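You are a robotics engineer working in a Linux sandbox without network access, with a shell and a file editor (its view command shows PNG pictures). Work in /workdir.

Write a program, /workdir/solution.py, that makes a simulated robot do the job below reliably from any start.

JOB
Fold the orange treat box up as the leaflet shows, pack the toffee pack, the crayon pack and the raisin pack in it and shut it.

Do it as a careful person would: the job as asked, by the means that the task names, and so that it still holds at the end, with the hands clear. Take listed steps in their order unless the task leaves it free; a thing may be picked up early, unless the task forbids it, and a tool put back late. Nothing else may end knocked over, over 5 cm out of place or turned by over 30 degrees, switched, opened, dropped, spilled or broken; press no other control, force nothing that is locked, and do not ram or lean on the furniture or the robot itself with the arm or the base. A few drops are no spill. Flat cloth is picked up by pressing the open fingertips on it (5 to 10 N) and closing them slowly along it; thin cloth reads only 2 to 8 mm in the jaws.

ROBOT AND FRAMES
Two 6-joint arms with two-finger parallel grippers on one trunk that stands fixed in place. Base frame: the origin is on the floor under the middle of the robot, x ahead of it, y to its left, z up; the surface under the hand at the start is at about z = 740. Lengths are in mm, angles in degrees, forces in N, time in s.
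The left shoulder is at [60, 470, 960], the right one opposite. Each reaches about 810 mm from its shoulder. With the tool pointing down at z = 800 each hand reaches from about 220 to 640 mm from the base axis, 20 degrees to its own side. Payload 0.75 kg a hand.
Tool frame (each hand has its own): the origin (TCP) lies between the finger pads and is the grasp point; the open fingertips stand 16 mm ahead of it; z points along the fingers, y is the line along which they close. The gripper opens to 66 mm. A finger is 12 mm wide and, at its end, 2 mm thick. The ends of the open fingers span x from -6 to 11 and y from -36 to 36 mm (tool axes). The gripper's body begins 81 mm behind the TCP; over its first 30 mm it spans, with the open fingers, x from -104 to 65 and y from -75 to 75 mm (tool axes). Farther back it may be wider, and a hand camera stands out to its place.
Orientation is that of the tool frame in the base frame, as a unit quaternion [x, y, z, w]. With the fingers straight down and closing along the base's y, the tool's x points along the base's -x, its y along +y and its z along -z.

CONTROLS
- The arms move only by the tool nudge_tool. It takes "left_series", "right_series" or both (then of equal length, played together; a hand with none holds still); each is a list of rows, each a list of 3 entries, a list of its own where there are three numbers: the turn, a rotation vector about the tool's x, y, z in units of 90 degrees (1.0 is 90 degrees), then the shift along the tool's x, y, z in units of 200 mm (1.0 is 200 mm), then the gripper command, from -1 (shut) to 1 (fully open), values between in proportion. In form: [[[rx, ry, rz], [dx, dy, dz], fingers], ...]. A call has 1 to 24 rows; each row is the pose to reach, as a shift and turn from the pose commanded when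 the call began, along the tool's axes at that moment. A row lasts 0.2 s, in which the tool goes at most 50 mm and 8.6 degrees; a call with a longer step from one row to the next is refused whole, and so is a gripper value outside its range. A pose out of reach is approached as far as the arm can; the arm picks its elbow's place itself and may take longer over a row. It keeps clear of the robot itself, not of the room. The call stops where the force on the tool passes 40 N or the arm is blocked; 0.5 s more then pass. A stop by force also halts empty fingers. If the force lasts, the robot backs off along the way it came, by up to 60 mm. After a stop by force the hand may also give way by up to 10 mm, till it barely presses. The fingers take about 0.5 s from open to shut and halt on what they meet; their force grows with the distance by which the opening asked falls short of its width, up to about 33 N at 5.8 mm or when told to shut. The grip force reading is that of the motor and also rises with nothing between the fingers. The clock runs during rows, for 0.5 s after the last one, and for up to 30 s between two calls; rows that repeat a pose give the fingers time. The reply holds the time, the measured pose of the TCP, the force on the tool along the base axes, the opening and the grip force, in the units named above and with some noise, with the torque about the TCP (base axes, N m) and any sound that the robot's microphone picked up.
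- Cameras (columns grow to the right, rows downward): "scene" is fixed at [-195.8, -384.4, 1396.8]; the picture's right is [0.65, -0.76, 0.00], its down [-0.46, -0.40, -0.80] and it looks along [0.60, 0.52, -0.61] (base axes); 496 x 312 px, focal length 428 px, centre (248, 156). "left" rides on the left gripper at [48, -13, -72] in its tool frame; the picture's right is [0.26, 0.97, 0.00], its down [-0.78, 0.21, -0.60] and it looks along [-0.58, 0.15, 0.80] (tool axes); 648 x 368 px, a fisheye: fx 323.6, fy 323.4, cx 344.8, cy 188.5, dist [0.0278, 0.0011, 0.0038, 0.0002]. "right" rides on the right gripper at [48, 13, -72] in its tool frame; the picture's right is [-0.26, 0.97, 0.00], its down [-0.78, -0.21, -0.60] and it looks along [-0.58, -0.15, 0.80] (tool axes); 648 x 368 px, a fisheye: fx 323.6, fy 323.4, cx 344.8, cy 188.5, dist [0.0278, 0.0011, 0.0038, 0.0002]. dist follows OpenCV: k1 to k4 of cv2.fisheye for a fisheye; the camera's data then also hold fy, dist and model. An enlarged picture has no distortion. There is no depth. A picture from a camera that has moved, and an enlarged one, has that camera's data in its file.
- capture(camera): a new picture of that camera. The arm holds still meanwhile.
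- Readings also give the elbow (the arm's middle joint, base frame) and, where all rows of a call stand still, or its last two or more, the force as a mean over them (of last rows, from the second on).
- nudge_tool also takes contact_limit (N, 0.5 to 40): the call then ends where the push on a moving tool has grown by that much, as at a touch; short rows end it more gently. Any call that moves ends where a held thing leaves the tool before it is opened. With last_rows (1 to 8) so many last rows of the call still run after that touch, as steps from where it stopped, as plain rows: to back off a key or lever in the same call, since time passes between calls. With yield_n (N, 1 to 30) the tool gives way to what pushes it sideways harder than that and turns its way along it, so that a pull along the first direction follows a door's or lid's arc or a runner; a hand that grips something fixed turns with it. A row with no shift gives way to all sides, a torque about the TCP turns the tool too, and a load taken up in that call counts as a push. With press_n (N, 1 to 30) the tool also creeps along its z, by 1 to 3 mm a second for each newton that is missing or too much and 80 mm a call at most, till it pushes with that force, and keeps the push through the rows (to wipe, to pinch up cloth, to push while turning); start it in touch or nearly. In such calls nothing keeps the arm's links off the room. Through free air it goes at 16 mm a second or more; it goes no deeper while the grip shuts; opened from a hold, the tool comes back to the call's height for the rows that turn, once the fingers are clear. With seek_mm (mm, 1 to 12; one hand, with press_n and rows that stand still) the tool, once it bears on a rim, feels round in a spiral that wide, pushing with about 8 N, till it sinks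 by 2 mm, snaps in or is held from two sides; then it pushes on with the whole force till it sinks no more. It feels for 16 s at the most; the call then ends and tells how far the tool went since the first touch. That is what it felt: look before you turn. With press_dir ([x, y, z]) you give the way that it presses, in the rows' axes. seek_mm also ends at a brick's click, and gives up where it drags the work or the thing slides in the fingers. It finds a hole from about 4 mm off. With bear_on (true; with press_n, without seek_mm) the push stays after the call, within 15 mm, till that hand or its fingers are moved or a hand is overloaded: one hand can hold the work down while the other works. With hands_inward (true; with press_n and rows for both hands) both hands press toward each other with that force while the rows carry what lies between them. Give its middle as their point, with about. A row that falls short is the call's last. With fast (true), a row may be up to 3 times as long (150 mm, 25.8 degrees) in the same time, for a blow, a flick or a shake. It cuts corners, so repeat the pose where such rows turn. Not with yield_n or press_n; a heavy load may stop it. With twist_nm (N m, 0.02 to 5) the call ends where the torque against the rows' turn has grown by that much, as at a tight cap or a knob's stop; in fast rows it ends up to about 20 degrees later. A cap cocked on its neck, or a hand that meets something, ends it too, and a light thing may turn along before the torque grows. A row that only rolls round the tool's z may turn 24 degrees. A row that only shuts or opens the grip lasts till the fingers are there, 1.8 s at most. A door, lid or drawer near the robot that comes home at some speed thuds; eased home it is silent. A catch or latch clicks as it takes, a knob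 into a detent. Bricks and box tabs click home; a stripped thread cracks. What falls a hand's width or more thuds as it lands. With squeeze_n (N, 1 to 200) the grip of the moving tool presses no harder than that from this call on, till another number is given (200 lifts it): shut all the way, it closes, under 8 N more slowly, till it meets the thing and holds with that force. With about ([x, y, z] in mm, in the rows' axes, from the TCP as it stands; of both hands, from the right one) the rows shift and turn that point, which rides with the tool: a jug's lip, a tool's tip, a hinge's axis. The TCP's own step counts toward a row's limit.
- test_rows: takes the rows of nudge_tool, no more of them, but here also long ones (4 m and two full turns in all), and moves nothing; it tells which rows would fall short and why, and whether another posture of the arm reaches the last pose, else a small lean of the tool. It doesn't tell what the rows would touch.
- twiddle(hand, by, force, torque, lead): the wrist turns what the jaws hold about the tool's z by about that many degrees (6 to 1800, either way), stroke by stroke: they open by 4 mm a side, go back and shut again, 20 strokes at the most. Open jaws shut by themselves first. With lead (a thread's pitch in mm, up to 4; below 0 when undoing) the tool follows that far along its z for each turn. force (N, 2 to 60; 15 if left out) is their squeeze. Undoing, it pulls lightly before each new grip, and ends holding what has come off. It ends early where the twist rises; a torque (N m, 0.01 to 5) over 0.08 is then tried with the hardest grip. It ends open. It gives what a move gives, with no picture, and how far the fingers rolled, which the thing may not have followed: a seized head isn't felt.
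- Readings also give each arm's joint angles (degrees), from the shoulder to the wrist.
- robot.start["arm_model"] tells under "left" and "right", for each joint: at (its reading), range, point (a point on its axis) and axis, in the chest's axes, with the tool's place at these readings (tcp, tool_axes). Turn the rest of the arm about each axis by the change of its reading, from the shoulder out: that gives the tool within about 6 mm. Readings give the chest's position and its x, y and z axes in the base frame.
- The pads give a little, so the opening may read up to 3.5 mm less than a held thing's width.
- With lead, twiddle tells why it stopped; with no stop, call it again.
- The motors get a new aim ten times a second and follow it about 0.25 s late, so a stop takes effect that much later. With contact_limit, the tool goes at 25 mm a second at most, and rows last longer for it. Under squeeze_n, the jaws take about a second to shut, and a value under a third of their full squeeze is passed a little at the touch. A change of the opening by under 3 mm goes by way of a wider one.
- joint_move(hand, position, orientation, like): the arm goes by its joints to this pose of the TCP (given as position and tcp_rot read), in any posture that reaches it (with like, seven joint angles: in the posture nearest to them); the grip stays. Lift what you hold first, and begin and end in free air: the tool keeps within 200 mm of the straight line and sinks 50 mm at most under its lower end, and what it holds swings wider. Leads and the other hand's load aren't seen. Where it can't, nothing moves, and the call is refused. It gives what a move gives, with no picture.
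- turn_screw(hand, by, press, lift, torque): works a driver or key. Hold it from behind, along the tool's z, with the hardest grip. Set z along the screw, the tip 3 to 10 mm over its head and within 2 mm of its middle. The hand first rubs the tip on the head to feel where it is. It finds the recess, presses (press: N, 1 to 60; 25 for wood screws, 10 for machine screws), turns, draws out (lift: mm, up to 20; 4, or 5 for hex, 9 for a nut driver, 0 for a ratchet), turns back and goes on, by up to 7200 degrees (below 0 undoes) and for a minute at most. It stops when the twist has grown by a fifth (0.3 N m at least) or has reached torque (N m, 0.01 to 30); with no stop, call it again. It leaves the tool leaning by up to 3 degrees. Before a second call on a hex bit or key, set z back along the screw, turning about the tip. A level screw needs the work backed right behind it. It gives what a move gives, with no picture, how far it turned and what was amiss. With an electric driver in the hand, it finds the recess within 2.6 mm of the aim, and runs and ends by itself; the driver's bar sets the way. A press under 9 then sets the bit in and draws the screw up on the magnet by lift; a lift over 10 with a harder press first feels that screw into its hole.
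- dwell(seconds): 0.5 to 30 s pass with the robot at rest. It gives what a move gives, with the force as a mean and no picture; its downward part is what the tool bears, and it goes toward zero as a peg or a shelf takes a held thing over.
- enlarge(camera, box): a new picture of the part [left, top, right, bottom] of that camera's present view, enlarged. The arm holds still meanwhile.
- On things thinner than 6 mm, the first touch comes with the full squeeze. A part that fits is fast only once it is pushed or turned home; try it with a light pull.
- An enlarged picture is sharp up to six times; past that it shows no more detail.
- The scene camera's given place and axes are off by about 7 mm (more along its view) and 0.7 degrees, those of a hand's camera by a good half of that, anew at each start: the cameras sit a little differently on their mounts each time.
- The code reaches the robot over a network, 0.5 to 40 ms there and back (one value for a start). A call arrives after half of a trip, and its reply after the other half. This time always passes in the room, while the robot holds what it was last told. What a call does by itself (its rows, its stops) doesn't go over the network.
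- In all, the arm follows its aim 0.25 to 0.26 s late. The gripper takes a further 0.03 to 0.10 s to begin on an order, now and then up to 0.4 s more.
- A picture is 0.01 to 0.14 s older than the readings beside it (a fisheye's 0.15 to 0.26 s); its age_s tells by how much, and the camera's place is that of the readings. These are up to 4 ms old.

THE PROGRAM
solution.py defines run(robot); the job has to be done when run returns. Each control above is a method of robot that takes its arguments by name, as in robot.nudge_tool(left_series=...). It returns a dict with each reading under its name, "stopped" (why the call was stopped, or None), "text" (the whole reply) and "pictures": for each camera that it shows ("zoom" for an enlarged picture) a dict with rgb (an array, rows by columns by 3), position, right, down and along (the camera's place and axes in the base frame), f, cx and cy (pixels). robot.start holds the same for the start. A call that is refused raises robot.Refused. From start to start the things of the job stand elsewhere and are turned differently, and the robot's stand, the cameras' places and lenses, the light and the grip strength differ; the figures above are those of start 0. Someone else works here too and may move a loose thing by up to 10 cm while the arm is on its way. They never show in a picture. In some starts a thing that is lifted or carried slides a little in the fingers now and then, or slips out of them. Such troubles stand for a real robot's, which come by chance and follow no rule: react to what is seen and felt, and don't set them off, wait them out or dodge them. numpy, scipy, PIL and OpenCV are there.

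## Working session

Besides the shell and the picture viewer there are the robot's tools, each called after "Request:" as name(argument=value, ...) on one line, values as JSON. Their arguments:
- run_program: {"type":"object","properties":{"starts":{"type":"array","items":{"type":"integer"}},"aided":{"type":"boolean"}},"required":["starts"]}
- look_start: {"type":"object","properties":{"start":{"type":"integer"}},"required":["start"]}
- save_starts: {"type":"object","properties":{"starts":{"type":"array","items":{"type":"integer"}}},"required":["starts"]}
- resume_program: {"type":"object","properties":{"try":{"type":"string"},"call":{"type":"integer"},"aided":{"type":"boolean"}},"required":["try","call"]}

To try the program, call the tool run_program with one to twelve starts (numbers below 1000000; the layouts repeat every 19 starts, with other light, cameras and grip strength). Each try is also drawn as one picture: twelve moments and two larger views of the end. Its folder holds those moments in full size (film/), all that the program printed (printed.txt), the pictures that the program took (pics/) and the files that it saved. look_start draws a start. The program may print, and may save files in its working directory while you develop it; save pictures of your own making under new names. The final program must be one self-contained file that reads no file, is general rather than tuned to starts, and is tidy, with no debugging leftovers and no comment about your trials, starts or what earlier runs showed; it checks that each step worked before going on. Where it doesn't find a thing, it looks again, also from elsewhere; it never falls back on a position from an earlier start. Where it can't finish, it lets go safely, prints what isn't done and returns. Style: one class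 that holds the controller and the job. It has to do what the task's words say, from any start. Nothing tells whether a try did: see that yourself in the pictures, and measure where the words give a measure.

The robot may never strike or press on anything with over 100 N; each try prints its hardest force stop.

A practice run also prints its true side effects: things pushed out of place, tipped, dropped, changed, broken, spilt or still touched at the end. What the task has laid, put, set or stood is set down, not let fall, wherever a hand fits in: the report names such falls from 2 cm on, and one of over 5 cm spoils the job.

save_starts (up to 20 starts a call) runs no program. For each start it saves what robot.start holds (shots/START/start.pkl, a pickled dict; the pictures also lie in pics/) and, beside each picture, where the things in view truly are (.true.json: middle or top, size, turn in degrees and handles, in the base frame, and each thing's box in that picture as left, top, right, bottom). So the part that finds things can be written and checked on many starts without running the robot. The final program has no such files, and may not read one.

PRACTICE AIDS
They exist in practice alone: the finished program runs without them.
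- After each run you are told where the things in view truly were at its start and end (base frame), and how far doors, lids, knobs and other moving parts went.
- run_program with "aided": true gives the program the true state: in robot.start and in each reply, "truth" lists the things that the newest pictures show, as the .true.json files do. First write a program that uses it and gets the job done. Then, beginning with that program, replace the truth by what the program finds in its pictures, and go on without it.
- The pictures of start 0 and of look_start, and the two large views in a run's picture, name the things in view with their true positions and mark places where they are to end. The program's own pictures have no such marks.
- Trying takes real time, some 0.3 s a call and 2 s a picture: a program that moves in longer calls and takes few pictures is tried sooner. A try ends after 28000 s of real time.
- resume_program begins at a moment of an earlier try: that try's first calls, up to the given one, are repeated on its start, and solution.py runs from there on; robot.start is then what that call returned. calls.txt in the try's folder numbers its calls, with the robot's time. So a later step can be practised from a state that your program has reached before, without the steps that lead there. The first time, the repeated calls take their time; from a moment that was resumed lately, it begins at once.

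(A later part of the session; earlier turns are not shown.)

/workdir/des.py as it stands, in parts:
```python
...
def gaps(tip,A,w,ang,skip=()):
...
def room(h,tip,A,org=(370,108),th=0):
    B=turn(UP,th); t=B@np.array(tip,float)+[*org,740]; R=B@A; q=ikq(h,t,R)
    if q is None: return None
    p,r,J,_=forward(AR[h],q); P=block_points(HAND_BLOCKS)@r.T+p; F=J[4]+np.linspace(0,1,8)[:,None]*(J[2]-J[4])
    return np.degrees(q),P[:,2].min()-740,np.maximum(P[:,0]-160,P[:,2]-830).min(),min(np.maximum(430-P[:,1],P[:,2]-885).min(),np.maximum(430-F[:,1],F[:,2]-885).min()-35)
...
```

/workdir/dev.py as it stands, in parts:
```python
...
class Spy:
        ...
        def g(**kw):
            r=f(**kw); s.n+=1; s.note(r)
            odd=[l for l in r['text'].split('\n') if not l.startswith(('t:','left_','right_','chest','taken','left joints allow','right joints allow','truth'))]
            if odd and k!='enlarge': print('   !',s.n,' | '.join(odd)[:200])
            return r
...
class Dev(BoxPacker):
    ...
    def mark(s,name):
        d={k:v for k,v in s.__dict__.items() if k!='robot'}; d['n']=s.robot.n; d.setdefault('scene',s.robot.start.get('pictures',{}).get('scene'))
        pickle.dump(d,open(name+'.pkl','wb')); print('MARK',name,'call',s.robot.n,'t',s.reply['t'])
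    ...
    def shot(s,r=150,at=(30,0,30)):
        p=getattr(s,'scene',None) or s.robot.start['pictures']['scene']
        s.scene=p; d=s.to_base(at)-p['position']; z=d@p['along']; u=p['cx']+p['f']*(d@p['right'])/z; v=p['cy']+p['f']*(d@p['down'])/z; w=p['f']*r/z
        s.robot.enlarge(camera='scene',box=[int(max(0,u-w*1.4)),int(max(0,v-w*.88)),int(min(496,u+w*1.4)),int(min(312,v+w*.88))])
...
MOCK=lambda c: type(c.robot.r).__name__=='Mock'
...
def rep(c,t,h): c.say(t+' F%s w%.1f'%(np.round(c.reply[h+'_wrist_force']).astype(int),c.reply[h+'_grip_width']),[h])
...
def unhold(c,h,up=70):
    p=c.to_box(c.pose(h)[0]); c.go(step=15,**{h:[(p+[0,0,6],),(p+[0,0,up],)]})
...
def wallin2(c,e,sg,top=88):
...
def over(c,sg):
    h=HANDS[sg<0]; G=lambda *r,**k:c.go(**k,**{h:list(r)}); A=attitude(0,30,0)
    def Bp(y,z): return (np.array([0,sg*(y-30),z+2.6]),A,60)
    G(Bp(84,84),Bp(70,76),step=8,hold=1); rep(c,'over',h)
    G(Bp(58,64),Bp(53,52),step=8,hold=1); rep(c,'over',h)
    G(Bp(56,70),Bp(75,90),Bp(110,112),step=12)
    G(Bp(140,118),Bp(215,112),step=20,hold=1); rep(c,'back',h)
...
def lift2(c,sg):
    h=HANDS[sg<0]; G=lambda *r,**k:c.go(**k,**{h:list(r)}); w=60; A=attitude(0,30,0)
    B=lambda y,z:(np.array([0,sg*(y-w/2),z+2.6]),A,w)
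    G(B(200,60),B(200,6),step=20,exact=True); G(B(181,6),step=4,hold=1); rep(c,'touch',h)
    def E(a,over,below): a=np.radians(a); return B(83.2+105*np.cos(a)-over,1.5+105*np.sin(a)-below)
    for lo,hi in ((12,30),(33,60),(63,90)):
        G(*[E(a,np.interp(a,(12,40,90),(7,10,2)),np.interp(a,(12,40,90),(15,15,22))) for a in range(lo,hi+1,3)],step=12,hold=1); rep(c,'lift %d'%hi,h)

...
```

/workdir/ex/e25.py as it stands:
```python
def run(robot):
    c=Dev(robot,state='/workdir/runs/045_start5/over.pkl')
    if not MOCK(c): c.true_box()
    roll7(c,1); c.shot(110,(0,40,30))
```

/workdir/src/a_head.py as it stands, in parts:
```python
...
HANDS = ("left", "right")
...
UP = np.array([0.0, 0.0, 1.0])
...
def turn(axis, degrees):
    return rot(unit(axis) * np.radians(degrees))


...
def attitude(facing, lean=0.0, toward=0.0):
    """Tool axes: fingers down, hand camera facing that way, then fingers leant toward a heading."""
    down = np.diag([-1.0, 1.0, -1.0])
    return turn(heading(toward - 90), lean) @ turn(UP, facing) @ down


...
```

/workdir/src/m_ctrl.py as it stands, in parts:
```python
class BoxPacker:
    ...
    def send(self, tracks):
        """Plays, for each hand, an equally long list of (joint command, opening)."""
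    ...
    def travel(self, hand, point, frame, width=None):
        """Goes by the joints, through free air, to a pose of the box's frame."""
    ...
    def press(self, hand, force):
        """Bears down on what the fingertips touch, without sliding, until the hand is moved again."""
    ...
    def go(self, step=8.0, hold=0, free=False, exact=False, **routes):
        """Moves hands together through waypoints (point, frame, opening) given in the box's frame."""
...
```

Request:
resume_program(try="045_start5", call=156, aided=true)

```text
start 5: the program ran to its end; ended at 308 s after 8 calls; force stops 0; side effects: treat box left inner is still touched; treat box right front ear is still touched; treat box right back ear is still touched; picture: runs/047_start5/film.png
truly, at the start (base frame, mm): orange treat box middle [399.0, 89.0, 741.0], turned -88.0 degrees; toffee pack middle [337.0, -168.0, 749.0], turned -99.0 degrees; orange treat box inside top [403.0, 89.0, 743.0], turned -88.0 degrees; crayon pack middle [540.0, -110.0, 748.0], turned -93.0 degrees; raisin pack middle [519.0, -186.0, 749.0], turned -90.0 degrees; orange treat box back wall middle [475.0, 91.0, 741.0], turned to -0.0 degrees (shut 90.0, open 0.0); orange treat box front wall middle [323.0, 86.0, 741.0], turned to 0.0 degrees (shut 90.0, open 0.0); orange treat box left outer wall middle [395.0, 197.0, 741.0], turned to -0.0 degrees (shut 90.0, open 0.0); orange treat box left back ear middle [470.0, 193.0, 741.0], turned to 0.0 degrees (shut 90.0, open 0.0); orange treat box left front ear middle [321.0, 188.0, 741.0], turned to -0.0 degrees (shut 90.0, open 0.0); orange treat box left wall top middle [394.0, 224.0, 741.0], turned to -0.0 degrees (shut 90.0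, open 0.0); orange treat box right outer wall middle [403.0, -19.0, 741.0], turned to -0.0 degrees (shut 90.0, open 0.0); orange treat box left inner wall middle [393.0, 251.0, 741.0], turned to 0.0 degrees (shut 90.0, open 0.0); orange treat box right back ear middle [477.0, -11.0, 741.0], turned to 0.0 degrees (shut 90.0, open 0.0); orange treat box right front ear middle [328.0, -16.0, 741.0], turned to -0.0 degrees (shut 90.0, open 0.0); orange treat box lid middle [549.0, 94.0, 741.0], turned to -0.0 degrees (shut 90.0, open 0.0)
truly, at the end (base frame, mm): orange treat box middle [385.0, 104.0, 741.0], turned -89.0 degrees; toffee pack middle [337.0, -168.0, 749.0], turned -99.0 degrees; orange treat box inside top [389.0, 104.0, 743.0], turned -89.0 degrees; crayon pack middle [540.0, -110.0, 748.0], turned -93.0 degrees; raisin pack middle [519.0, -186.0, 749.0], turned -90.0 degrees; orange treat box left inner wall middle [384.0, 173.0, 773.0], turned to 96.4 degrees (shut 90.0, open 0.0); orange treat box left outer wall middle [384.0, 189.0, 766.0], turned to 87.3 degrees (shut 90.0, open 0.0); orange treat box left wall top middle [384.0, 187.0, 792.0], turned to 57.6 degrees (shut 90.0, open 0.0); orange treat box left front ear middle [355.0, 184.0, 764.0], turned to 89.3 degrees (shut 90.0, open 0.0); orange treat box right front ear middle [358.0, 20.0, 764.0], turned to 80.1 degrees (shut 90.0, open 0.0); orange treat box left back ear middle [415.0, 185.0, 767.0], turned to 89.0 degrees (shut 90.0, open 0.0); orange treat box right back ear middle [419.0, 21.0, 767.0], turned to 79.5 degrees (shut 90.0, open 0.0); orange treat box right outer wall middle [387.0, -4.0, 742.0], turned to 0.7 degrees (shut 90.0, open 0.0); orange treat box right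 wall top middle [387.0, -32.0, 742.0], turned to 1.1 degrees (shut 90.0, open 0.0); orange treat box right lid wing middle [448.0, 16.0, 841.0], turned to -0.1 degrees (shut 90.0, open 0.0); orange treat box front wall middle [334.0, 103.0, 766.0], turned to 91.9 degrees (shut 90.0, open 0.0)
truly, parts that move: orange treat box back wall turns from 90 (shut) to 0 (open) degrees: -0 at the start, -0 to 84.8 on the way, 84.8 at the end; orange treat box front wall turns from 90 (shut) to 0 (open) degrees: 0 at the start, 0 to 92.7 on the way, 91.9 at the end; orange treat box left outer wall turns from 90 (shut) to 0 (open) degrees: -0 at the start, -0 to 90.2 on the way, 87.3 at the end; orange treat box left back ear turns from 90 (shut) to 0 (open) degrees: 0 at the start, 0 to 89.7 on the way, 89 at the end; orange treat box left front ear turns from 90 (shut) to 0 (open) degrees: -0 at the start, -0 to 89.8 on the way, 89.3 at the end; orange treat box left wall top turns from 90 (shut) to 0 (open) degrees: -0 at the start, -0 to 71.3 on the way, 57.6 at the end; orange treat box right outer wall turns from 90 (shut) to 0 (open) degrees: -0 at the start, -0 to 0.7 on the way, 0.7 at the end; orange treat box left inner wall turns from 90 (shut) to 0 (open) degrees: 0 at the start, 0 to 111.7 on the way, 96.4 at the end
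159 over F[-2  4  3] w57.6 L[ 2.2 73.3 58.2] e[ 2.2 -1.7  1.6] box[0. 0. 1.] 1 t0 lfe=90 rfe=78 lbe=90 rbe=77 lo=90 lt=69 li=19 B~85 F~93 LID~84
160 roll F[ 1 -2  3] w48.6 L[ 1.  73.5 32.1] e[ 1.  -2.5  2.5] box[0. 0. 1.] 1 t0 F=92 lfe=90 rfe=78 lbe=90 rbe=78 lo=90 lt=70 li=62 B~84 LID~84
MARK half call 160 t 304.4
161 roll F[-2  6  4] w30.4 L[ 2.1 71.  26.7] e[ 2.1 -2.   2.1] box[0. 1. 1.] 1 t0 F=92 lfe=89 rfe=77 lbe=89 rbe=77 lo=89 lt=71 li=74 B~84 LID~84
161 other F[ 0 -2 24] w9.6 R[ -0.1 -67.2  35.6] e[ 3.  -6.4 -2.4] box[0. 1. 1.] 1 t0 F=92 lfe=89 rfe=77 lbe=89 rbe=77 lo=89 lt=71 li=74 B~84 LID~84
162 squeezed F[ 3 -2  2] w8.6 L[ 3.6 79.1 25.4] e[ 3.6 -0.9  3.8] box[ 1. -1.  1.] 0 t0 lfe=90 rfe=80 lbe=90 rbe=80 lo=90 lt=68 li=112 B~84 F~92 LID~84
162 other F[ 1 -2 24] w9.0 R[ -0.1 -67.1  35.5] e[ 3.  -6.3 -2.5] box[ 1. -1.  1.] 0 t0 lfe=90 rfe=80 lbe=90 rbe=80 lo=90 lt=68 li=112 B~84 F~92 LID~84
MARK squeezed call 162 t 306.8
163 let go F[ 1 -1  3] w40.6 L[-0.6 78.7 21.9] e[-0.6 -1.3  0.3] box[ 1. -1.  1.] 0 t0 F=92 lfe=89 rfe=80 lbe=89 rbe=80 lo=87 lt=58 li=96 B~84 LID~84
```

```bash
cd /workdir
cat >> dev.py <<'E'
def roll8(c,sg):
    h=HANDS[sg<0]; G=lambda *r,**k:c.go(**k,**{h:list(r)}); o=HANDS[sg>0]
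    def S(ya,z,yb=None):
        yb=ya+46 if yb is None else yb; return (np.array([0,sg*(ya+yb)/2,z+2.6]),attitude(0,30,0),yb-ya)
    G(S(165,100),S(165,54),step=20); G(S(135,56),S(110,68),S(88,73),S(72,70),step=8,hold=1); rep(c,'up',h)
    G(S(62,60),S(58,50),step=6,hold=1); rep(c,'over',h)
    G(S(58,38,104),step=6,hold=1); rep(c,'roll',h)
    G(S(59,26,100),step=6,hold=1); rep(c,'roll',h); c.mark('half')
    G(S(61,20,88),step=6,hold=1); rep(c,'roll',h)
    p=S(75,17,85)[0]
    G((p,None,0),step=20,hold=4); rep(c,'squeezed',h); c.mark('squeezed')
    G((p,None,40),step=20,hold=3); rep(c,'let go',h)
E
sed -i 's/roll7(c,1); c.shot.*/roll8(c,1)/' ex/e25.py; ./b ex/e25.py && python3 mock.py 5 | grep -E "GAP|ROOM|mock|Err|Give"
```

```text
mock ok t=13 calls=8 pics=0
```

Request:
resume_program(try="045_start5", call=156, aided=true)

```text
start 5: the program ran to its end; ended at 310 s after 8 calls; force stops 0; side effects: treat box left inner is still touched; treat box right front ear is still touched; treat box right back ear is still touched; picture: runs/048_start5/film.png
truly, at the start (base frame, mm): orange treat box middle [399.0, 89.0, 741.0], turned -88.0 degrees; toffee pack middle [337.0, -168.0, 749.0], turned -99.0 degrees; orange treat box inside top [403.0, 89.0, 743.0], turned -88.0 degrees; crayon pack middle [540.0, -110.0, 748.0], turned -93.0 degrees; raisin pack middle [519.0, -186.0, 749.0], turned -90.0 degrees; orange treat box back wall middle [475.0, 91.0, 741.0], turned to -0.0 degrees (shut 90.0, open 0.0); orange treat box front wall middle [323.0, 86.0, 741.0], turned to 0.0 degrees (shut 90.0, open 0.0); orange treat box left outer wall middle [395.0, 197.0, 741.0], turned to -0.0 degrees (shut 90.0, open 0.0); orange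 treat box left back ear middle [470.0, 193.0, 741.0], turned to 0.0 degrees (shut 90.0, open 0.0); orange treat box left front ear middle [321.0, 188.0, 741.0], turned to -0.0 degrees (shut 90.0, open 0.0); orange treat box left wall top middle [394.0, 224.0, 741.0], turned to -0.0 degrees (shut 90.0, open 0.0); orange treat box right outer wall middle [403.0, -19.0, 741.0], turned to -0.0 degrees (shut 90.0, open 0.0); orange treat box left inner wall middle [393.0, 251.0, 741.0], turned to 0.0 degrees (shut 90.0, open 0.0); orange treat box right back ear middle [477.0, -11.0, 741.0], turned to 0.0 degrees (shut 90.0, open 0.0); orange treat box right front ear middle [328.0, -16.0, 741.0], turned to -0.0 degrees (shut 90.0, open 0.0); orange treat box lid middle [549.0, 94.0, 741.0], turned to -0.0 degrees (shut 90.0, open 0.0)
truly, at the end (base frame, mm): orange treat box middle [385.0, 102.0, 741.0], turned -89.0 degrees; toffee pack middle [337.0, -168.0, 749.0], turned -99.0 degrees; orange treat box inside top [389.0, 102.0, 743.0], turned -89.0 degrees; crayon pack middle [540.0, -110.0, 748.0], turned -93.0 degrees; raisin pack middle [519.0, -186.0, 749.0], turned -90.0 degrees; orange treat box left outer wall middle [384.0, 186.0, 766.0], turned to 87.4 degrees (shut 90.0, open 0.0); orange treat box left inner wall middle [384.0, 171.0, 773.0], turned to 95.1 degrees (shut 90.0, open 0.0); orange treat box left wall top middle [384.0, 185.0, 792.0], turned to 59.7 degrees (shut 90.0, open 0.0); orange treat box left front ear middle [355.0, 182.0, 764.0], turned to 89.3 degrees (shut 90.0, open 0.0); orange treat box right front ear middle [358.0, 19.0, 764.0], turned to 83.3 degrees (shut 90.0, open 0.0); orange treat box left back ear middle [416.0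, 183.0, 767.0], turned to 89.0 degrees (shut 90.0, open 0.0); orange treat box right back ear middle [418.0, 20.0, 767.0], turned to 82.4 degrees (shut 90.0, open 0.0); orange treat box right outer wall middle [387.0, -6.0, 742.0], turned to 0.6 degrees (shut 90.0, open 0.0); orange treat box right wall top middle [387.0, -34.0, 742.0], turned to 1.1 degrees (shut 90.0, open 0.0); orange treat box right lid wing middle [449.0, 14.0, 841.0], turned to -0.1 degrees (shut 90.0, open 0.0); orange treat box left lid wing middle [446.0, 192.0, 841.0], turned to 0.3 degrees (shut 90.0, open 0.0)
truly, parts that move: orange treat box back wall turns from 90 (shut) to 0 (open) degrees: -0 at the start, -0 to 84.8 on the way, 84.8 at the end; orange treat box front wall turns from 90 (shut) to 0 (open) degrees: 0 at the start, 0 to 92.7 on the way, 91.8 at the end; orange treat box left outer wall turns from 90 (shut) to 0 (open) degrees: -0 at the start, -0 to 90.3 on the way, 87.4 at the end; orange treat box left back ear turns from 90 (shut) to 0 (open) degrees: 0 at the start, 0 to 89.7 on the way, 89 at the end; orange treat box left front ear turns from 90 (shut) to 0 (open) degrees: -0 at the start, -0 to 89.8 on the way, 89.3 at the end; orange treat box left wall top turns from 90 (shut) to 0 (open) degrees: -0 at the start, -0 to 71.7 on the way, 59.7 at the end; orange treat box right outer wall turns from 90 (shut) to 0 (open) degrees: -0 at the start, -0 to 0.6 on the way, 0.6 at the end; orange treat box left inner wall turns from 90 (shut) to 0 (open) degrees: 0 at the start, 0 to 112.2 on the way, 95.1 at the end
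158 up F[-2  4  2] w45.8 L[ 0.7 94.8 73.4] e[ 0.7 -0.2  0.8] box[0. 0. 2.] 1 t0 lfe=90 rfe=78 lbe=89 rbe=77 lo=86 lt=44 li=8 B~85 F~93 LID~84
159 over F[-3  4  5] w45.8 L[ 2.4 80.3 55.8] e[ 2.4 -0.7  3.2] box[0. 0. 1.] 1 t0 lfe=90 rfe=78 lbe=90 rbe=77 lo=90 lt=70 li=23 B~85 F~93 LID~84
160 roll F[2 0 5] w46.1 L[ 2.6 80.  45.5] e[ 2.6 -1.   4.9] box[0. 0. 1.] 1 t0 lfe=90 rfe=78 lbe=90 rbe=78 lo=90 lt=71 li=48 B~84 F~92 LID~84
161 roll F[0 1 2] w41.3 L[ 1.  73.5 32.2] e[ 1.  -6.   3.6] box[0. 0. 1.] 1 t0 F=92 lfe=90 rfe=78 lbe=90 rbe=78 lo=90 lt=71 li=65 B~84 LID~84
MARK half call 161 t 305.9
162 roll F[-2  3  5] w27.2 L[ 2.5 71.8 25.4] e[ 2.5 -2.7  2.8] box[0. 0. 1.] 1 t0 F=92 lfe=89 rfe=78 lbe=89 rbe=78 lo=89 lt=72 li=78 B~84 LID~84
163 squeezed F[ 4 -5  0] w8.3 L[ 4.2 77.4 24.8] e[ 4.2 -2.6  5.2] box[ 1. -3.  1.] 0 t0 F=92 lfe=90 rfe=83 lbe=90 rbe=82 lo=90 lt=68 li=112 B~84 LID~84
MARK squeezed call 163 t 309.1
164 let go F[ 2 -2  2] w40.3 L[-0.  77.5 22.3] e[-0.  -2.5  2.7] box[ 1. -3.  1.] 0 t0 F=92 lfe=89 rfe=83 lbe=89 rbe=82 lo=87 lt=60 li=95 B~84 LID~84
```

```bash
cd /workdir && cat >> dev.py <<'E'
def lift1(c,sg):
    h=HANDS[sg<0]; G=lambda *r,**k:c.go(**k,**{h:list(r)}); A=attitude(0,30,0); w=60
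    c.travel(h,(0,sg*150,110),A,w)
    A=turn((1,0,0),-sg*6)@A
    B=lambda y,z:(np.array([0,sg*y,z])+A[:,1]*np.sign(A[1,1])*(-sg*w/2),A,w)
    G(B(198,50),B(198,10),step=20,exact=True); G(B(198,3.5),step=3,hold=1)
    G(B(190,3.5),B(180,3.5),step=3,hold=1); rep(c,'touch',h)
    def E(a,over): a=np.radians(a); return B(83.2+107*np.cos(a)-over,max(3.5,1.5+107*np.sin(a)-min(8,a*40)))
    G(*[E(a,10+a/5) for a in range(3,31,3)],step=12,hold=1); rep(c,'lift',h)
    G(B(205,50),step=12,hold=1); rep(c,'back',h)
E
cat > ex/e26.py <<'E'
def run(robot):
    c=Dev(robot,state='/workdir/runs/043_start5/ears.pkl')
    tb=(lambda:None) if MOCK(c) else c.true_box
    wallin2(c,1,-1,93); tb(); c.mark('in')
    lift1(c,-1); tb(); lift2(c,-1); c.mark('up'); over(c,-1); tb(); c.mark('over'); roll8(c,-1)
E
./b ex/e26.py && python3 mock.py 5 | grep -E "GAP|ROOM|mock|Err|Give"
```

```text
mock ok t=54 calls=30 pics=0
```

Request:
resume_program(try="043_start5", call=117, aided=true)

```text
start 5: the program ran to its end; ended at 280 s after 32 calls; force stops 0; side effects: treat box right inner is still touched; treat box left side is still touched; picture: runs/049_start5/film.png
truly, at the start (base frame, mm): orange treat box middle [399.0, 89.0, 741.0], turned -88.0 degrees; toffee pack middle [337.0, -168.0, 749.0], turned -99.0 degrees; orange treat box inside top [403.0, 89.0, 743.0], turned -88.0 degrees; crayon pack middle [540.0, -110.0, 748.0], turned -93.0 degrees; raisin pack middle [519.0, -186.0, 749.0], turned -90.0 degrees; orange treat box back wall middle [475.0, 91.0, 741.0], turned to -0.0 degrees (shut 90.0, open 0.0); orange treat box front wall middle [323.0, 86.0, 741.0], turned to 0.0 degrees (shut 90.0, open 0.0); orange treat box left outer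 wall middle [395.0, 197.0, 741.0], turned to -0.0 degrees (shut 90.0, open 0.0); orange treat box left back ear middle [470.0, 193.0, 741.0], turned to 0.0 degrees (shut 90.0, open 0.0); orange treat box left front ear middle [321.0, 188.0, 741.0], turned to -0.0 degrees (shut 90.0, open 0.0); orange treat box left wall top middle [394.0, 224.0, 741.0], turned to -0.0 degrees (shut 90.0, open 0.0); orange treat box right outer wall middle [403.0, -19.0, 741.0], turned to -0.0 degrees (shut 90.0, open 0.0); orange treat box left inner wall middle [393.0, 251.0, 741.0], turned to 0.0 degrees (shut 90.0, open 0.0); orange treat box right back ear middle [477.0, -11.0, 741.0], turned to 0.0 degrees (shut 90.0, open 0.0); orange treat box right front ear middle [328.0, -16.0, 741.0], turned to -0.0 degrees (shut 90.0, open 0.0); orange treat box lid middle [549.0, 94.0, 741.0], turned to -0.0 degrees (shut 90.0, open 0.0)
truly, at the end (base frame, mm): orange treat box middle [380.0, 95.0, 741.0], turned -86.0 degrees; toffee pack middle [337.0, -168.0, 749.0], turned -99.0 degrees; orange treat box inside top [384.0, 95.0, 743.0], turned -86.0 degrees; crayon pack middle [540.0, -110.0, 748.0], turned -93.0 degrees; raisin pack middle [519.0, -186.0, 749.0], turned -90.0 degrees; orange treat box right outer wall middle [386.0, 11.0, 766.0], turned to 87.5 degrees (shut 90.0, open 0.0); orange treat box right inner wall middle [385.0, 27.0, 772.0], turned to 87.7 degrees (shut 90.0, open 0.0); orange treat box right wall top middle [386.0, 13.0, 792.0], turned to 67.8 degrees (shut 90.0, open 0.0); orange treat box left wall top middle [370.0, 231.0, 741.0], turned to 1.3 degrees (shut 90.0, open 0.0); orange treat box left outer wall middle [372.0, 203.0, 741.0], turned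 to -0.1 degrees (shut 90.0, open 0.0); orange treat box right front ear middle [354.0, 13.0, 767.0], turned to 89.0 degrees (shut 90.0, open 0.0); orange treat box right back ear middle [418.0, 17.0, 767.0], turned to 89.0 degrees (shut 90.0, open 0.0); orange treat box left inner wall middle [369.0, 258.0, 742.0], turned to 0.6 degrees (shut 90.0, open 0.0); orange treat box left back ear middle [406.0, 180.0, 767.0], turned to 83.4 degrees (shut 90.0, open 0.0); orange treat box left front ear middle [342.0, 176.0, 767.0], turned to 80.6 degrees (shut 90.0, open 0.0); orange treat box right lid wing middle [447.0, 10.0, 841.0], turned to 1.3 degrees (shut 90.0, open 0.0)
truly, parts that move: orange treat box back wall turns from 90 (shut) to 0 (open) degrees: -0 at the start, -0 to 86.8 on the way, 83.9 at the end; orange treat box front wall turns from 90 (shut) to 0 (open) degrees: 0 at the start, 0 to 146.3 on the way, 83 at the end; orange treat box left outer wall turns from 90 (shut) to 0 (open) degrees: -0 at the start, -0.8 to 1.1 on the way, -0.1 at the end; orange treat box left back ear turns from 90 (shut) to 0 (open) degrees: 0 at the start, -37.7 to 161.8 on the way, 83.4 at the end; orange treat box left front ear turns from 90 (shut) to 0 (open) degrees: -0 at the start, -37 to 157.5 on the way, 80.6 at the end; orange treat box left wall top turns from 90 (shut) to 0 (open) degrees: -0 at the start, -0 to 1.3 on the way, 1.3 at the end; orange treat box right outer wall turns from 90 (shut) to 0 (open) degrees: -0 at the start, -0.2 to 90.5 on the way, 87.5 at the end; orange treat box left inner wall turns from 90 (shut) to 0 (open) degrees: 0 at the start, 0 to 0.6 on the way, 0.6 at the end
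R[  -0.2 -156.4    5.6] e[-0.2 -6.2 -1. ] box[0. 1. 2.] -0 t0 lfe=81 rfe=80 lbe=83 rbe=81 B~87 F~81 LID~88
128 lift F[ 0 -4  0] w60.5 R[   1.6 -134.1   50.8] e[ 1.6 -4.1  0.7] box[1. 2. 1.] -0 t0 lfe=81 rfe=80 lbe=83 rbe=81 rt=22 ri=32 B~87 F~81 LID~88
129 back F[ 2  4 -2] w60.2 R[   0.1 -175.    55.1] e[0.1 0.2 1.9] box[1. 2. 1.] -0 t0 lfe=81 rfe=80 lbe=83 rbe=81 rt=7 ri=12 B~87 F~81 LID~88
134 touch F[-3 -8  3] w60.8 R[   0.7 -155.7    6.2] e[ 0.7 -4.7 -2.4] box[0. 0. 2.] -0 t0 lfe=81 rfe=80 lbe=83 rbe=81 rt=6 ri=12 B~87 F~81 LID~88
135 lift 30 F[ 0 -3 -1] w60.5 R[   1.9 -139.    39.1] e[ 1.9 -3.8 -2.5] box[0. 0. 1.] 1 t0 lfe=81 rfe=80 lbe=83 rbe=81 ro=7 rt=18 ri=26 B~87 F~81 LID~88
136 lift 60 F[-2 -7  1] w60.2 R[   1.2 -101.8   75.9] e[ 1.2 -2.9 -1.4] box[0. 0. 3.] 1 t1 lfe=81 rfe=80 lbe=83 rbe=81 ro=30 rt=24 ri=32 B~87 F~81 LID~88
137 lift 90 F[-3 -8  2] w60.2 R[  1.6 -51.9  87.2] e[ 1.6 -0.7  0.1] box[0. 0. 1.] 1 t0 lfe=81 rfe=84 lbe=83 ro=67 rt=24 ri=31 B~84 F~81
MARK up call 137 t 259.2
138 over F[-2 -8  3] w60.2 R[  1.8 -40.2  77.8] e[ 1.8 -0.2 -0.8] box[0. 0. 1.] 1 t0 lfe=81 rfe=88 lbe=83 ro=85 rt=20 ri=25 B~84 F~81
139 over F[-3 -8  5] w60.5 R[  2.5 -24.2  55.7] e[ 2.5 -1.2  1.1] box[0. 0. 1.] 1 t0 F=81 lfe=81 rfe=90 lbe=83 ro=90 rt=63 ri=30 B~84
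141 back F[ 2  4 -1] w60.2 R[   1.1 -183.8  114.9] e[1.1 1.2 0.3] box[0. 0. 2.] 1 t0 B=84 lfe=81 lbe=83 rt=30 ri=15 F~81 LID~85
MARK over call 141 t 266.8
143 up F[-2 -7  2] w46.1 R[  1.2 -96.9  71.9] e[ 1.2 -1.9 -0.7] box[0. 0. 1.] 0 t0 lfe=81 rfe=88 lbe=83 rbe=88 ro=84 rt=36 ri=16 B~82 F~81 LID~84
144 over F[-3 -6  4] w45.8 R[  2.9 -81.4  55.3] e[ 2.9 -0.4  2.7] box[0. 0. 1.] 0 t0 lfe=81 rfe=90 lbe=83 rbe=90 ro=90 rt=66 ri=29 B~82 F~81 LID~84
145 roll F[1 0 6] w46.1 R[  3.1 -80.3  47.4] e[3.1 0.7 6.8] box[0. 0. 1.] 0 t0 lfe=81 rfe=90 lbe=83 rbe=90 ro=90 rt=76 ri=39 B~82 F~82 LID~84
146 roll F[-1 -3  3] w41.6 R[  0.4 -75.2  32.5] e[0.4 4.3 3.9] box[0. 0. 1.] 0 t0 lfe=81 rfe=89 lbe=83 rbe=89 ro=88 rt=88 ri=50 B~83 F~82 LID~84
MARK half call 146 t 276.2
147 roll F[-2 -4  3] w27.2 R[  0.4 -72.1  25.2] e[0.4 2.4 2.6] box[0. 0. 1.] 0 t0 F=83 lfe=81 rfe=89 lbe=83 rbe=89 ro=88 rt=87 ri=64 B~83
148 squeezed F[0 1 2] w8.3 R[  1.7 -77.9  25.5] e[1.7 2.1 5.9] box[1. 1. 1.] 0 t0 lfe=81 rfe=90 lbe=83 rbe=90 ro=90 rt=70 ri=110 B~84 F~84 LID~85
MARK squeezed call 148 t 278.9
149 let go F[0 1 2] w40.3 R[  2.3 -77.6  20.4] e[2.3 2.4 0.8] box[1. 1. 1.] 0 t0 lfe=81 rfe=89 lbe=83 rbe=89 ro=88 rt=68 ri=88 B~84 F~84 LID~85
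```

```bash
cd /workdir
cat > ex/e27.py <<'E'
def run(robot):
    c=Dev(robot,state='/workdir/runs/049_start5/squeezed.pkl'); h='right'; sg=-1
    G=lambda *r,**k:c.go(**k,**{h:list(r)})
    P=lambda z:(0,-80,z)
    for sq,z in ((20,12),(12,10),(8,8)):
        c.options=dict(squeeze_n=sq); c.arms[h].push=-15*UP*(not MOCK(c)); G((P(z),None,0),step=3,hold=3); rep(c,'down %d'%sq,h)
    c.arms[h].push=0*UP
    G((P(19),None,40),step=20,hold=3); rep(c,'let go',h); c.shot(90,(0,-60,20))
E
./b ex/e27.py && python3 mock.py 5 | grep -E "GAP|ROOM|mock|Err|Give"
```

```text
mock ok t=6 calls=4 pics=1
```

Request:
resume_program(try="049_start5", call=148, aided=true)

```text
start 5: the program ran to its end; ended at 285 s after 5 calls; force stops 0; side effects: treat box left side is still touched; picture: runs/050_start5/film.png
truly, at the start (base frame, mm): orange treat box middle [399.0, 89.0, 741.0], turned -88.0 degrees; toffee pack middle [337.0, -168.0, 749.0], turned -99.0 degrees; orange treat box inside top [403.0, 89.0, 743.0], turned -88.0 degrees; crayon pack middle [540.0, -110.0, 748.0], turned -93.0 degrees; raisin pack middle [519.0, -186.0, 749.0], turned -90.0 degrees; orange treat box back wall middle [475.0, 91.0, 741.0], turned to -0.0 degrees (shut 90.0, open 0.0); orange treat box front wall middle [323.0, 86.0, 741.0], turned to 0.0 degrees (shut 90.0, open 0.0); orange treat box left outer wall middle [395.0, 197.0, 741.0], turned to -0.0 degrees (shut 90.0, open 0.0); orange treat box left back ear middle [470.0, 193.0, 741.0], turned to 0.0 degrees (shut 90.0, open 0.0); orange treat box left front ear middle [321.0, 188.0, 741.0], turned to -0.0 degrees (shut 90.0, open 0.0); orange treat box left wall top middle [394.0, 224.0, 741.0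], turned to -0.0 degrees (shut 90.0, open 0.0); orange treat box right outer wall middle [403.0, -19.0, 741.0], turned to -0.0 degrees (shut 90.0, open 0.0); orange treat box left inner wall middle [393.0, 251.0, 741.0], turned to 0.0 degrees (shut 90.0, open 0.0); orange treat box right back ear middle [477.0, -11.0, 741.0], turned to 0.0 degrees (shut 90.0, open 0.0); orange treat box right front ear middle [328.0, -16.0, 741.0], turned to -0.0 degrees (shut 90.0, open 0.0); orange treat box lid middle [549.0, 94.0, 741.0], turned to -0.0 degrees (shut 90.0, open 0.0)
truly, at the end (base frame, mm): orange treat box middle [380.0, 96.0, 741.0], turned -86.0 degrees; toffee pack middle [337.0, -168.0, 749.0], turned -99.0 degrees; crayon pack middle [540.0, -110.0, 748.0], turned -93.0 degrees; raisin pack middle [519.0, -186.0, 749.0], turned -90.0 degrees; orange treat box right outer wall middle [385.0, 12.0, 766.0], turned to 89.4 degrees (shut 90.0, open 0.0); orange treat box right inner wall middle [385.0, 20.0, 768.0], turned to 97.8 degrees (shut 90.0, open 0.0); orange treat box left wall top middle [370.0, 231.0, 741.0], turned to 1.3 degrees (shut 90.0, open 0.0); orange treat box left outer wall middle [372.0, 204.0, 741.0], turned to -0.1 degrees (shut 90.0, open 0.0); orange treat box right wall top middle [385.0, 16.0, 791.0], turned to 81.3 degrees (shut 90.0, open 0.0); orange treat box right front ear middle [353.0, 14.0, 767.0], turned to 89.4 degrees (shut 90.0, open 0.0); orange treat box right back ear middle [417.0, 18.0, 767.0], turned to 89.4 degrees (shut 90.0, open 0.0); orange treat box left inner wall middle [369.0, 258.0, 742.0], turned to 0.6 degrees (shut 90.0, open 0.0); orange treat box left back ear middle [406.0, 180.0, 767.0],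 turned to 83.3 degrees (shut 90.0, open 0.0); orange treat box left front ear middle [342.0, 177.0, 767.0], turned to 80.6 degrees (shut 90.0, open 0.0); orange treat box front wall middle [326.0, 92.0, 766.0], turned to 83.4 degrees (shut 90.0, open 0.0); orange treat box right lid wing middle [447.0, 11.0, 841.0], turned to 1.3 degrees (shut 90.0, open 0.0)
truly, parts that move: orange treat box back wall turns from 90 (shut) to 0 (open) degrees: -0 at the start, -0 to 86.8 on the way, 83.9 at the end; orange treat box front wall turns from 90 (shut) to 0 (open) degrees: 0 at the start, 0 to 83.5 on the way, 83.4 at the end; orange treat box left outer wall turns from 90 (shut) to 0 (open) degrees: -0 at the start, -0.2 to 1.1 on the way, -0.1 at the end; orange treat box left back ear turns from 90 (shut) to 0 (open) degrees: 0 at the start, 0 to 83.4 on the way, 83.3 at the end; orange treat box left front ear turns from 90 (shut) to 0 (open) degrees: -0 at the start, -0 to 80.6 on the way, 80.6 at the end; orange treat box left wall top turns from 90 (shut) to 0 (open) degrees: -0 at the start, -0 to 1.3 on the way, 1.3 at the end; orange treat box right outer wall turns from 90 (shut) to 0 (open) degrees: -0 at the start, -0.2 to 90.5 on the way, 89.4 at the end; orange treat box left inner wall turns from 90 (shut) to 0 (open) degrees: 0 at the start, 0 to 0.6 on the way, 0.6 at the end
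   ! 149 heard: click
149 down 20 F[ 5  0 27] w9.3 R[  0.8 -78.2  22.7] e[ 0.8  1.8 10.7] box[1. 1. 1.] 0 t0 lfe=81 rfe=89 lbe=83 rbe=89 ro=90 rt=82 ri=99 B~84 F~84 LID~85
150 down 12 F[ 8  8 15] w9.6 R[ -8.1 -78.4   5. ] e[-8.1  1.6 -5. ] box[1. 1. 1.] 0 t0 F=84 lfe=81 rfe=89 lbe=83 rbe=89 ro=90 rt=82 ri=98 B~84
151 down 8 F[ 6  4 21] w9.3 R[ -8.2 -78.4   4.8] e[-8.2  1.6 -3.2] box[0. 1. 1.] 0 t0 F=84 lfe=81 rfe=89 lbe=83 rbe=89 ro=90 rt=82 ri=98 B~84
152 let go F[ 0  2 -2] w40.3 R[ -1.8 -83.8  14.1] e[-1.8 -3.8 -4.9] box[1. 2. 1.] 0 t0 F=83 lfe=81 rfe=89 lbe=83 rbe=89 ro=89 rt=81 ri=98 B~84
```

```bash
cd /workdir
cat >> dev.py <<'E'
def side(c,sg,mk=''):
    h=HANDS[sg<0]; G=lambda *r,**k:c.go(**k,**{h:list(r)}); A0=attitude(0,30,0)
    def S(ya,z,w=0,tilt=0):
        A=turn((1,0,0),-sg*tilt)@A0; return (np.array([0,sg*ya,z+2.6])+A[:,1]*np.sign(A[1,1])*sg*w/2,A,w)
    c.travel(h,(0,sg*170,110),S(0,0,0,18)[1],0)
    G(S(200,50,0,18),S(200,8,0,18),step=20,exact=True); G(S(200,1,0,18),step=3,hold=1)
    G(S(192,1,0,18),S(182,1,0,18),step=3,hold=1); rep(c,'touch',h)
    def E(a,over,below,*k): a=np.radians(a); return S(85.2+107*np.cos(a)-over,1.5+107*np.sin(a)-below,*k)
    G(*[E(a,10+a/5,min(10,a*.9),0,18) for a in range(3,31,3)],step=12,hold=1); rep(c,'lift',h)
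    G(S(205,45,0,18),S(203,5,0,18),step=12,hold=1); rep(c,'back',h)
    G(S(183,5,0,18),step=4,hold=1); rep(c,'touch',h)
    for lo,hi in ((12,30),(33,60),(63,87)):
        G(*[E(a,np.interp(a,(12,40,90),(9,12,4)),np.interp(a,(12,40,90),(16,17,24)),np.interp(a,(60,87),(0,46)),np.interp(a,(35,75),(18,0))) for a in range(lo,hi+1,3)],step=12,hold=1); rep(c,'lift %d'%hi,h)
    c.mark(mk+'up')
    G(S(72,72,46),S(62,60,46),S(58,50,46),step=6,hold=1); rep(c,'over',h)
    G(S(58,38,46),S(59,26,41),step=6,hold=1); rep(c,'roll',h)
    G(S(61,20,27),step=6,hold=1); rep(c,'roll',h)
    c.options=dict(squeeze_n=20); G((S(75,19,10)[0],None,0),step=20,hold=6); rep(c,'squeezed',h)
    c.arms[h].push=-15*UP*(not MOCK(c)); G((S(75,10,10)[0],None,0),step=3,hold=3); rep(c,'down',h); c.arms[h].push=0*UP
    G((S(75,19,10)[0],None,0),step=10); c.options=dict(squeeze_n=200); G((S(75,19,10)[0],None,30),step=20,hold=2); rep(c,'let go',h)
    G((S(75,90,10)[0],),step=15); c.mark(mk+'rolled')
E
cat > ex/e28.py <<'E'
def run(robot):
    c=Dev(robot,state='/workdir/runs/049_start5/squeezed.pkl'); h='right'; sg=-1
    G=lambda *r,**k:c.go(**k,**{h:list(r)}); tb=(lambda:None) if MOCK(c) else c.true_box
    P=lambda z:(0,-80,z)
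    c.options=dict(squeeze_n=20); c.arms[h].push=-15*UP*(not MOCK(c)); G((P(12),None,0),step=3,hold=3); rep(c,'down',h)
    c.arms[h].push=0*UP; G((P(21),None,0),step=10); c.options=dict(squeeze_n=200); G((P(21),None,30),step=20,hold=2); G((P(90),),step=15); tb()
    G((P(90),attitude(0,40,90),0),step=15); G((P(60),),step=10,exact=True); G((P(53),),step=3,hold=1); c.press(h,20); rep(c,'holding',h)
    unhold(c,'left',60); tb(); c.mark('right'); side(c,1); c.shot(110,(0,0,30))
E
./b ex/e28.py && python3 mock.py 5 | grep -E "GAP|ROOM|mock|Err|Give"
```

```text
Traceback (most recent call last):
  File "/workdir/mock.py", line 50, in <module>
    G['run'](m)
    ~~~~~~~~^^^
  File "/workdir/solution.py", line 710, in run
    unhold(c,'left',60); tb(); c.mark('right'); side(c,1); c.shot(110,(0,0,30))
                                                ~~~~^^^^^
  File "/workdir/solution.py", line 687, in side
    G(S(200,50,0,18),S(200,8,0,18),step=20,exact=True); G(S(200,1,0,18),step=3,hold=1)
    ~^^^^^^^^^^^^^^^^^^^^^^^^^^^^^^^^^^^^^^^^^^^^^^^^^
  File "/workdir/solution.py", line 683, in <lambda>
    h=HANDS[sg<0]; G=lambda *r,**k:c.go(**k,**{h:list(r)}); A0=attitude(0,30,0)
                                   ~~~~^^^^^^^^^^^^^^^^^^^
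  File "/workdir/solution.py", line 366, in go
    paths[hand] = self.plan(hand, poses, step)
                  ~~~~~~~~~^^^^^^^^^^^^^^^^^^^
  File "/workdir/solution.py", line 308, in plan
    raise GiveUp("the %s hand cannot reach %s" % (hand, np.round(to_tip)))
<run_path>.GiveUp: the left hand cannot reach [365. 294. 793.]
```

```bash
cd /workdir && cat > t2.py <<'E'
from des import *
ang={'front':82,'back':85}
for s in HANDS: ang[s+' back ear']=ang[s+' front ear']=85
for h,sg in (('left',1),('right',-1)):
  for f,L in ((0,22),(0,30),(180,8),(180,15),(180,22)):
    A0=attitude(f,L,0); o=''
    for ya,z,w,t in ((200,1,0,18),(160,45,0,18),(130,75,0,7),(86,85,46,0),(58,50,46,0),(60,20,27,0),(75,12,10,0)):
        A=turn((1,0,0),-sg*t)@A0; p=np.array([0,sg*ya,z+2.6])+A[:,1]*np.sign(A[1,1])*sg*w/2
        r=room(h,p,A); g=gaps(p,A,w,ang,skip=[h+' '+k for k in ('outer','top','inner','back ear','front ear')]+['floor'])
        o+=' | none' if r is None else ' | q2 %2.0f q5 %2.0f q6 %4.0f b%2.0f f%2.0f'%(r[0][1],r[0][4],r[0][5],g['b'][0],g['f'][0])+(' k%.0f'%r[3] if ya==200 and sg>0 else '')
    print(h[0],f,L,o)
E
python3 t2.py
```

```text
l 0 22  | q2 20 q5 12 q6 -117 b84 f86 k15 | q2 13 q5  3 q6  -27 b78 f54 | q2 11 q5 22 q6   66 b69 f50 | q2 14 q5 34 q6   70 b47 f49 | q2 21 q5 32 q6   77 b 5 f42 | q2 27 q5 29 q6   83 b-2 f24 | q2 27 q5 27 q6   85 b-3 f19
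l 0 30  | q2 22 q5 22 q6 -146 b78 f91 k16 | q2 13 q5 10 q6 -163 b89 f56 | q2 10 q5 19 q6  100 b79 f47 | q2 13 q5 31 q6   91 b60 f46 | q2 21 q5 30 q6   99 b24 f37 | q2 27 q5 28 q6  107 b18 f16 | q2 28 q5 27 q6  110 b17 f10
l 180 8  | q2 21 q5 18 q6  152 b69 f83 k14 | q2 15 q5 23 q6  179 b55 f49 | q2 14 q5 35 q6 -144 b43 f50 | q2 17 q5 45 q6 -132 b25 f50 | q2 24 q5 42 q6 -128 b15 f47 | q2 28 q5 38 q6 -127 b13 f32 | q2 29 q5 36 q6 -127 b12 f29
l 180 15  | q2 20 q5 11 q6  117 b78 f83 k15 | q2 13 q5 13 q6  175 b62 f53 | q2 12 q5 28 q6 -132 b52 f50 | q2 15 q5 39 q6 -122 b35 f49 | q2 22 q5 35 q6 -117 b27 f43 | q2 27 q5 32 q6 -113 b24 f26 | q2 28 q5 30 q6 -113 b24 f21
l 180 22  | q2 21 q5 13 q6   58 b83 f86 k15 | q2 12 q5  3 q6  135 b70 f55 | q2 11 q5 21 q6 -112 b62 f47 | q2 13 q5 34 q6 -108 b46 f46 | q2 21 q5 31 q6 -101 b39 f39 | q2 27 q5 28 q6  -95 b37 f19 | q2 27 q5 26 q6  -93 b36 f14
r 0 22  | q2 34 q5 12 q6   95 b84 f86 | q2 31 q5 22 q6   82 b78 f54 | q2 36 q5 45 q6   77 b69 f50 | q2 42 q5 60 q6   74 b47 f49 | q2 51 q5 61 q6   75 b 5 f42 | q2 55 q5 59 q6   76 b-2 f24 | q2 55 q5 57 q6   77 b-3 f19
r 0 30  | q2 34 q5 16 q6  141 b78 f91 | q2 32 q5 22 q6  112 b89 f56 | q2 35 q5 43 q6   90 b79 f47 | q2 41 q5 56 q6   83 b60 f46 | q2 49 q5 57 q6   84 b24 f37 | q2 54 q5 56 q6   86 b18 f16 | q2 54 q5 54 q6   87 b17 f10
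r 180 8  | q2 35 q5 23 q6 -143 b69 f83 | q2 33 q5 32 q6 -133 b55 f49 | q2 39 q5 54 q6 -121 b43 f50 | q2 46 q5 69 q6 -118 b25 f50 | q2 55 q5 71 q6 -117 b15 f47 | q2 59 q5 69 q6 -116 b13 f32 | q2 58 q5 67 q6 -116 b12 f29
r 180 15  | q2 34 q5 15 q6 -123 b78 f83 | q2 32 q5 25 q6 -119 b62 f53 | q2 37 q5 49 q6 -113 b52 f50 | q2 43 q5 64 q6 -112 b35 f49 | q2 52 q5 65 q6 -111 b27 f43 | q2 56 q5 63 q6 -110 b24 f26 | q2 56 q5 61 q6 -110 b24 f21
r 180 22  | q2 34 q5 11 q6  -80 b83 f86 | q2 31 q5 21 q6  -96 b70 f55 | q2 36 q5 45 q6 -102 b62 f47 | q2 42 q5 59 q6 -105 b46 f46 | q2 50 q5 60 q6 -104 b39 f39 | q2 55 q5 59 q6 -103 b37 f19 | q2 54 q5 57 q6 -102 b36 f14
```

```bash
cd /workdir && python3 - <<'E'
s=open('dev.py').read()
s=s.replace("""        A=turn((1,0,0),-sg*tilt)@A0; return (np.array([0,sg*ya,z+2.6])+A[:,1]*np.sign(A[1,1])*sg*w/2,A,w)""",
"""        lean=30*(1-tilt/18); A=turn((1,0,0),-sg*tilt)@attitude(0,lean,0); return (np.array([0,sg*ya,z+5.2*np.sin(np.radians(lean))])+A[:,1]*np.sign(A[1,1])*sg*w/2,A,w)""")
s=s.replace("np.interp(a,(35,75),(18,0)))","np.interp(a,(35,80),(18,0)))")
open('dev.py','w').write(s)
E
./b ex/e28.py && python3 mock.py 5 | grep -E "GAP|ROOM|mock|Err|Give|^left|^right"
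```

```text
mock ok t=57 calls=33 pics=1
left [ 22.  10. 114. -65.  26. -10.] [ 59.  35. 126.  63.  46. 143.]
right [ 46.  36.  70. -36.  36.   4.] [65. 52. 87. 54. 57. 86.]
```

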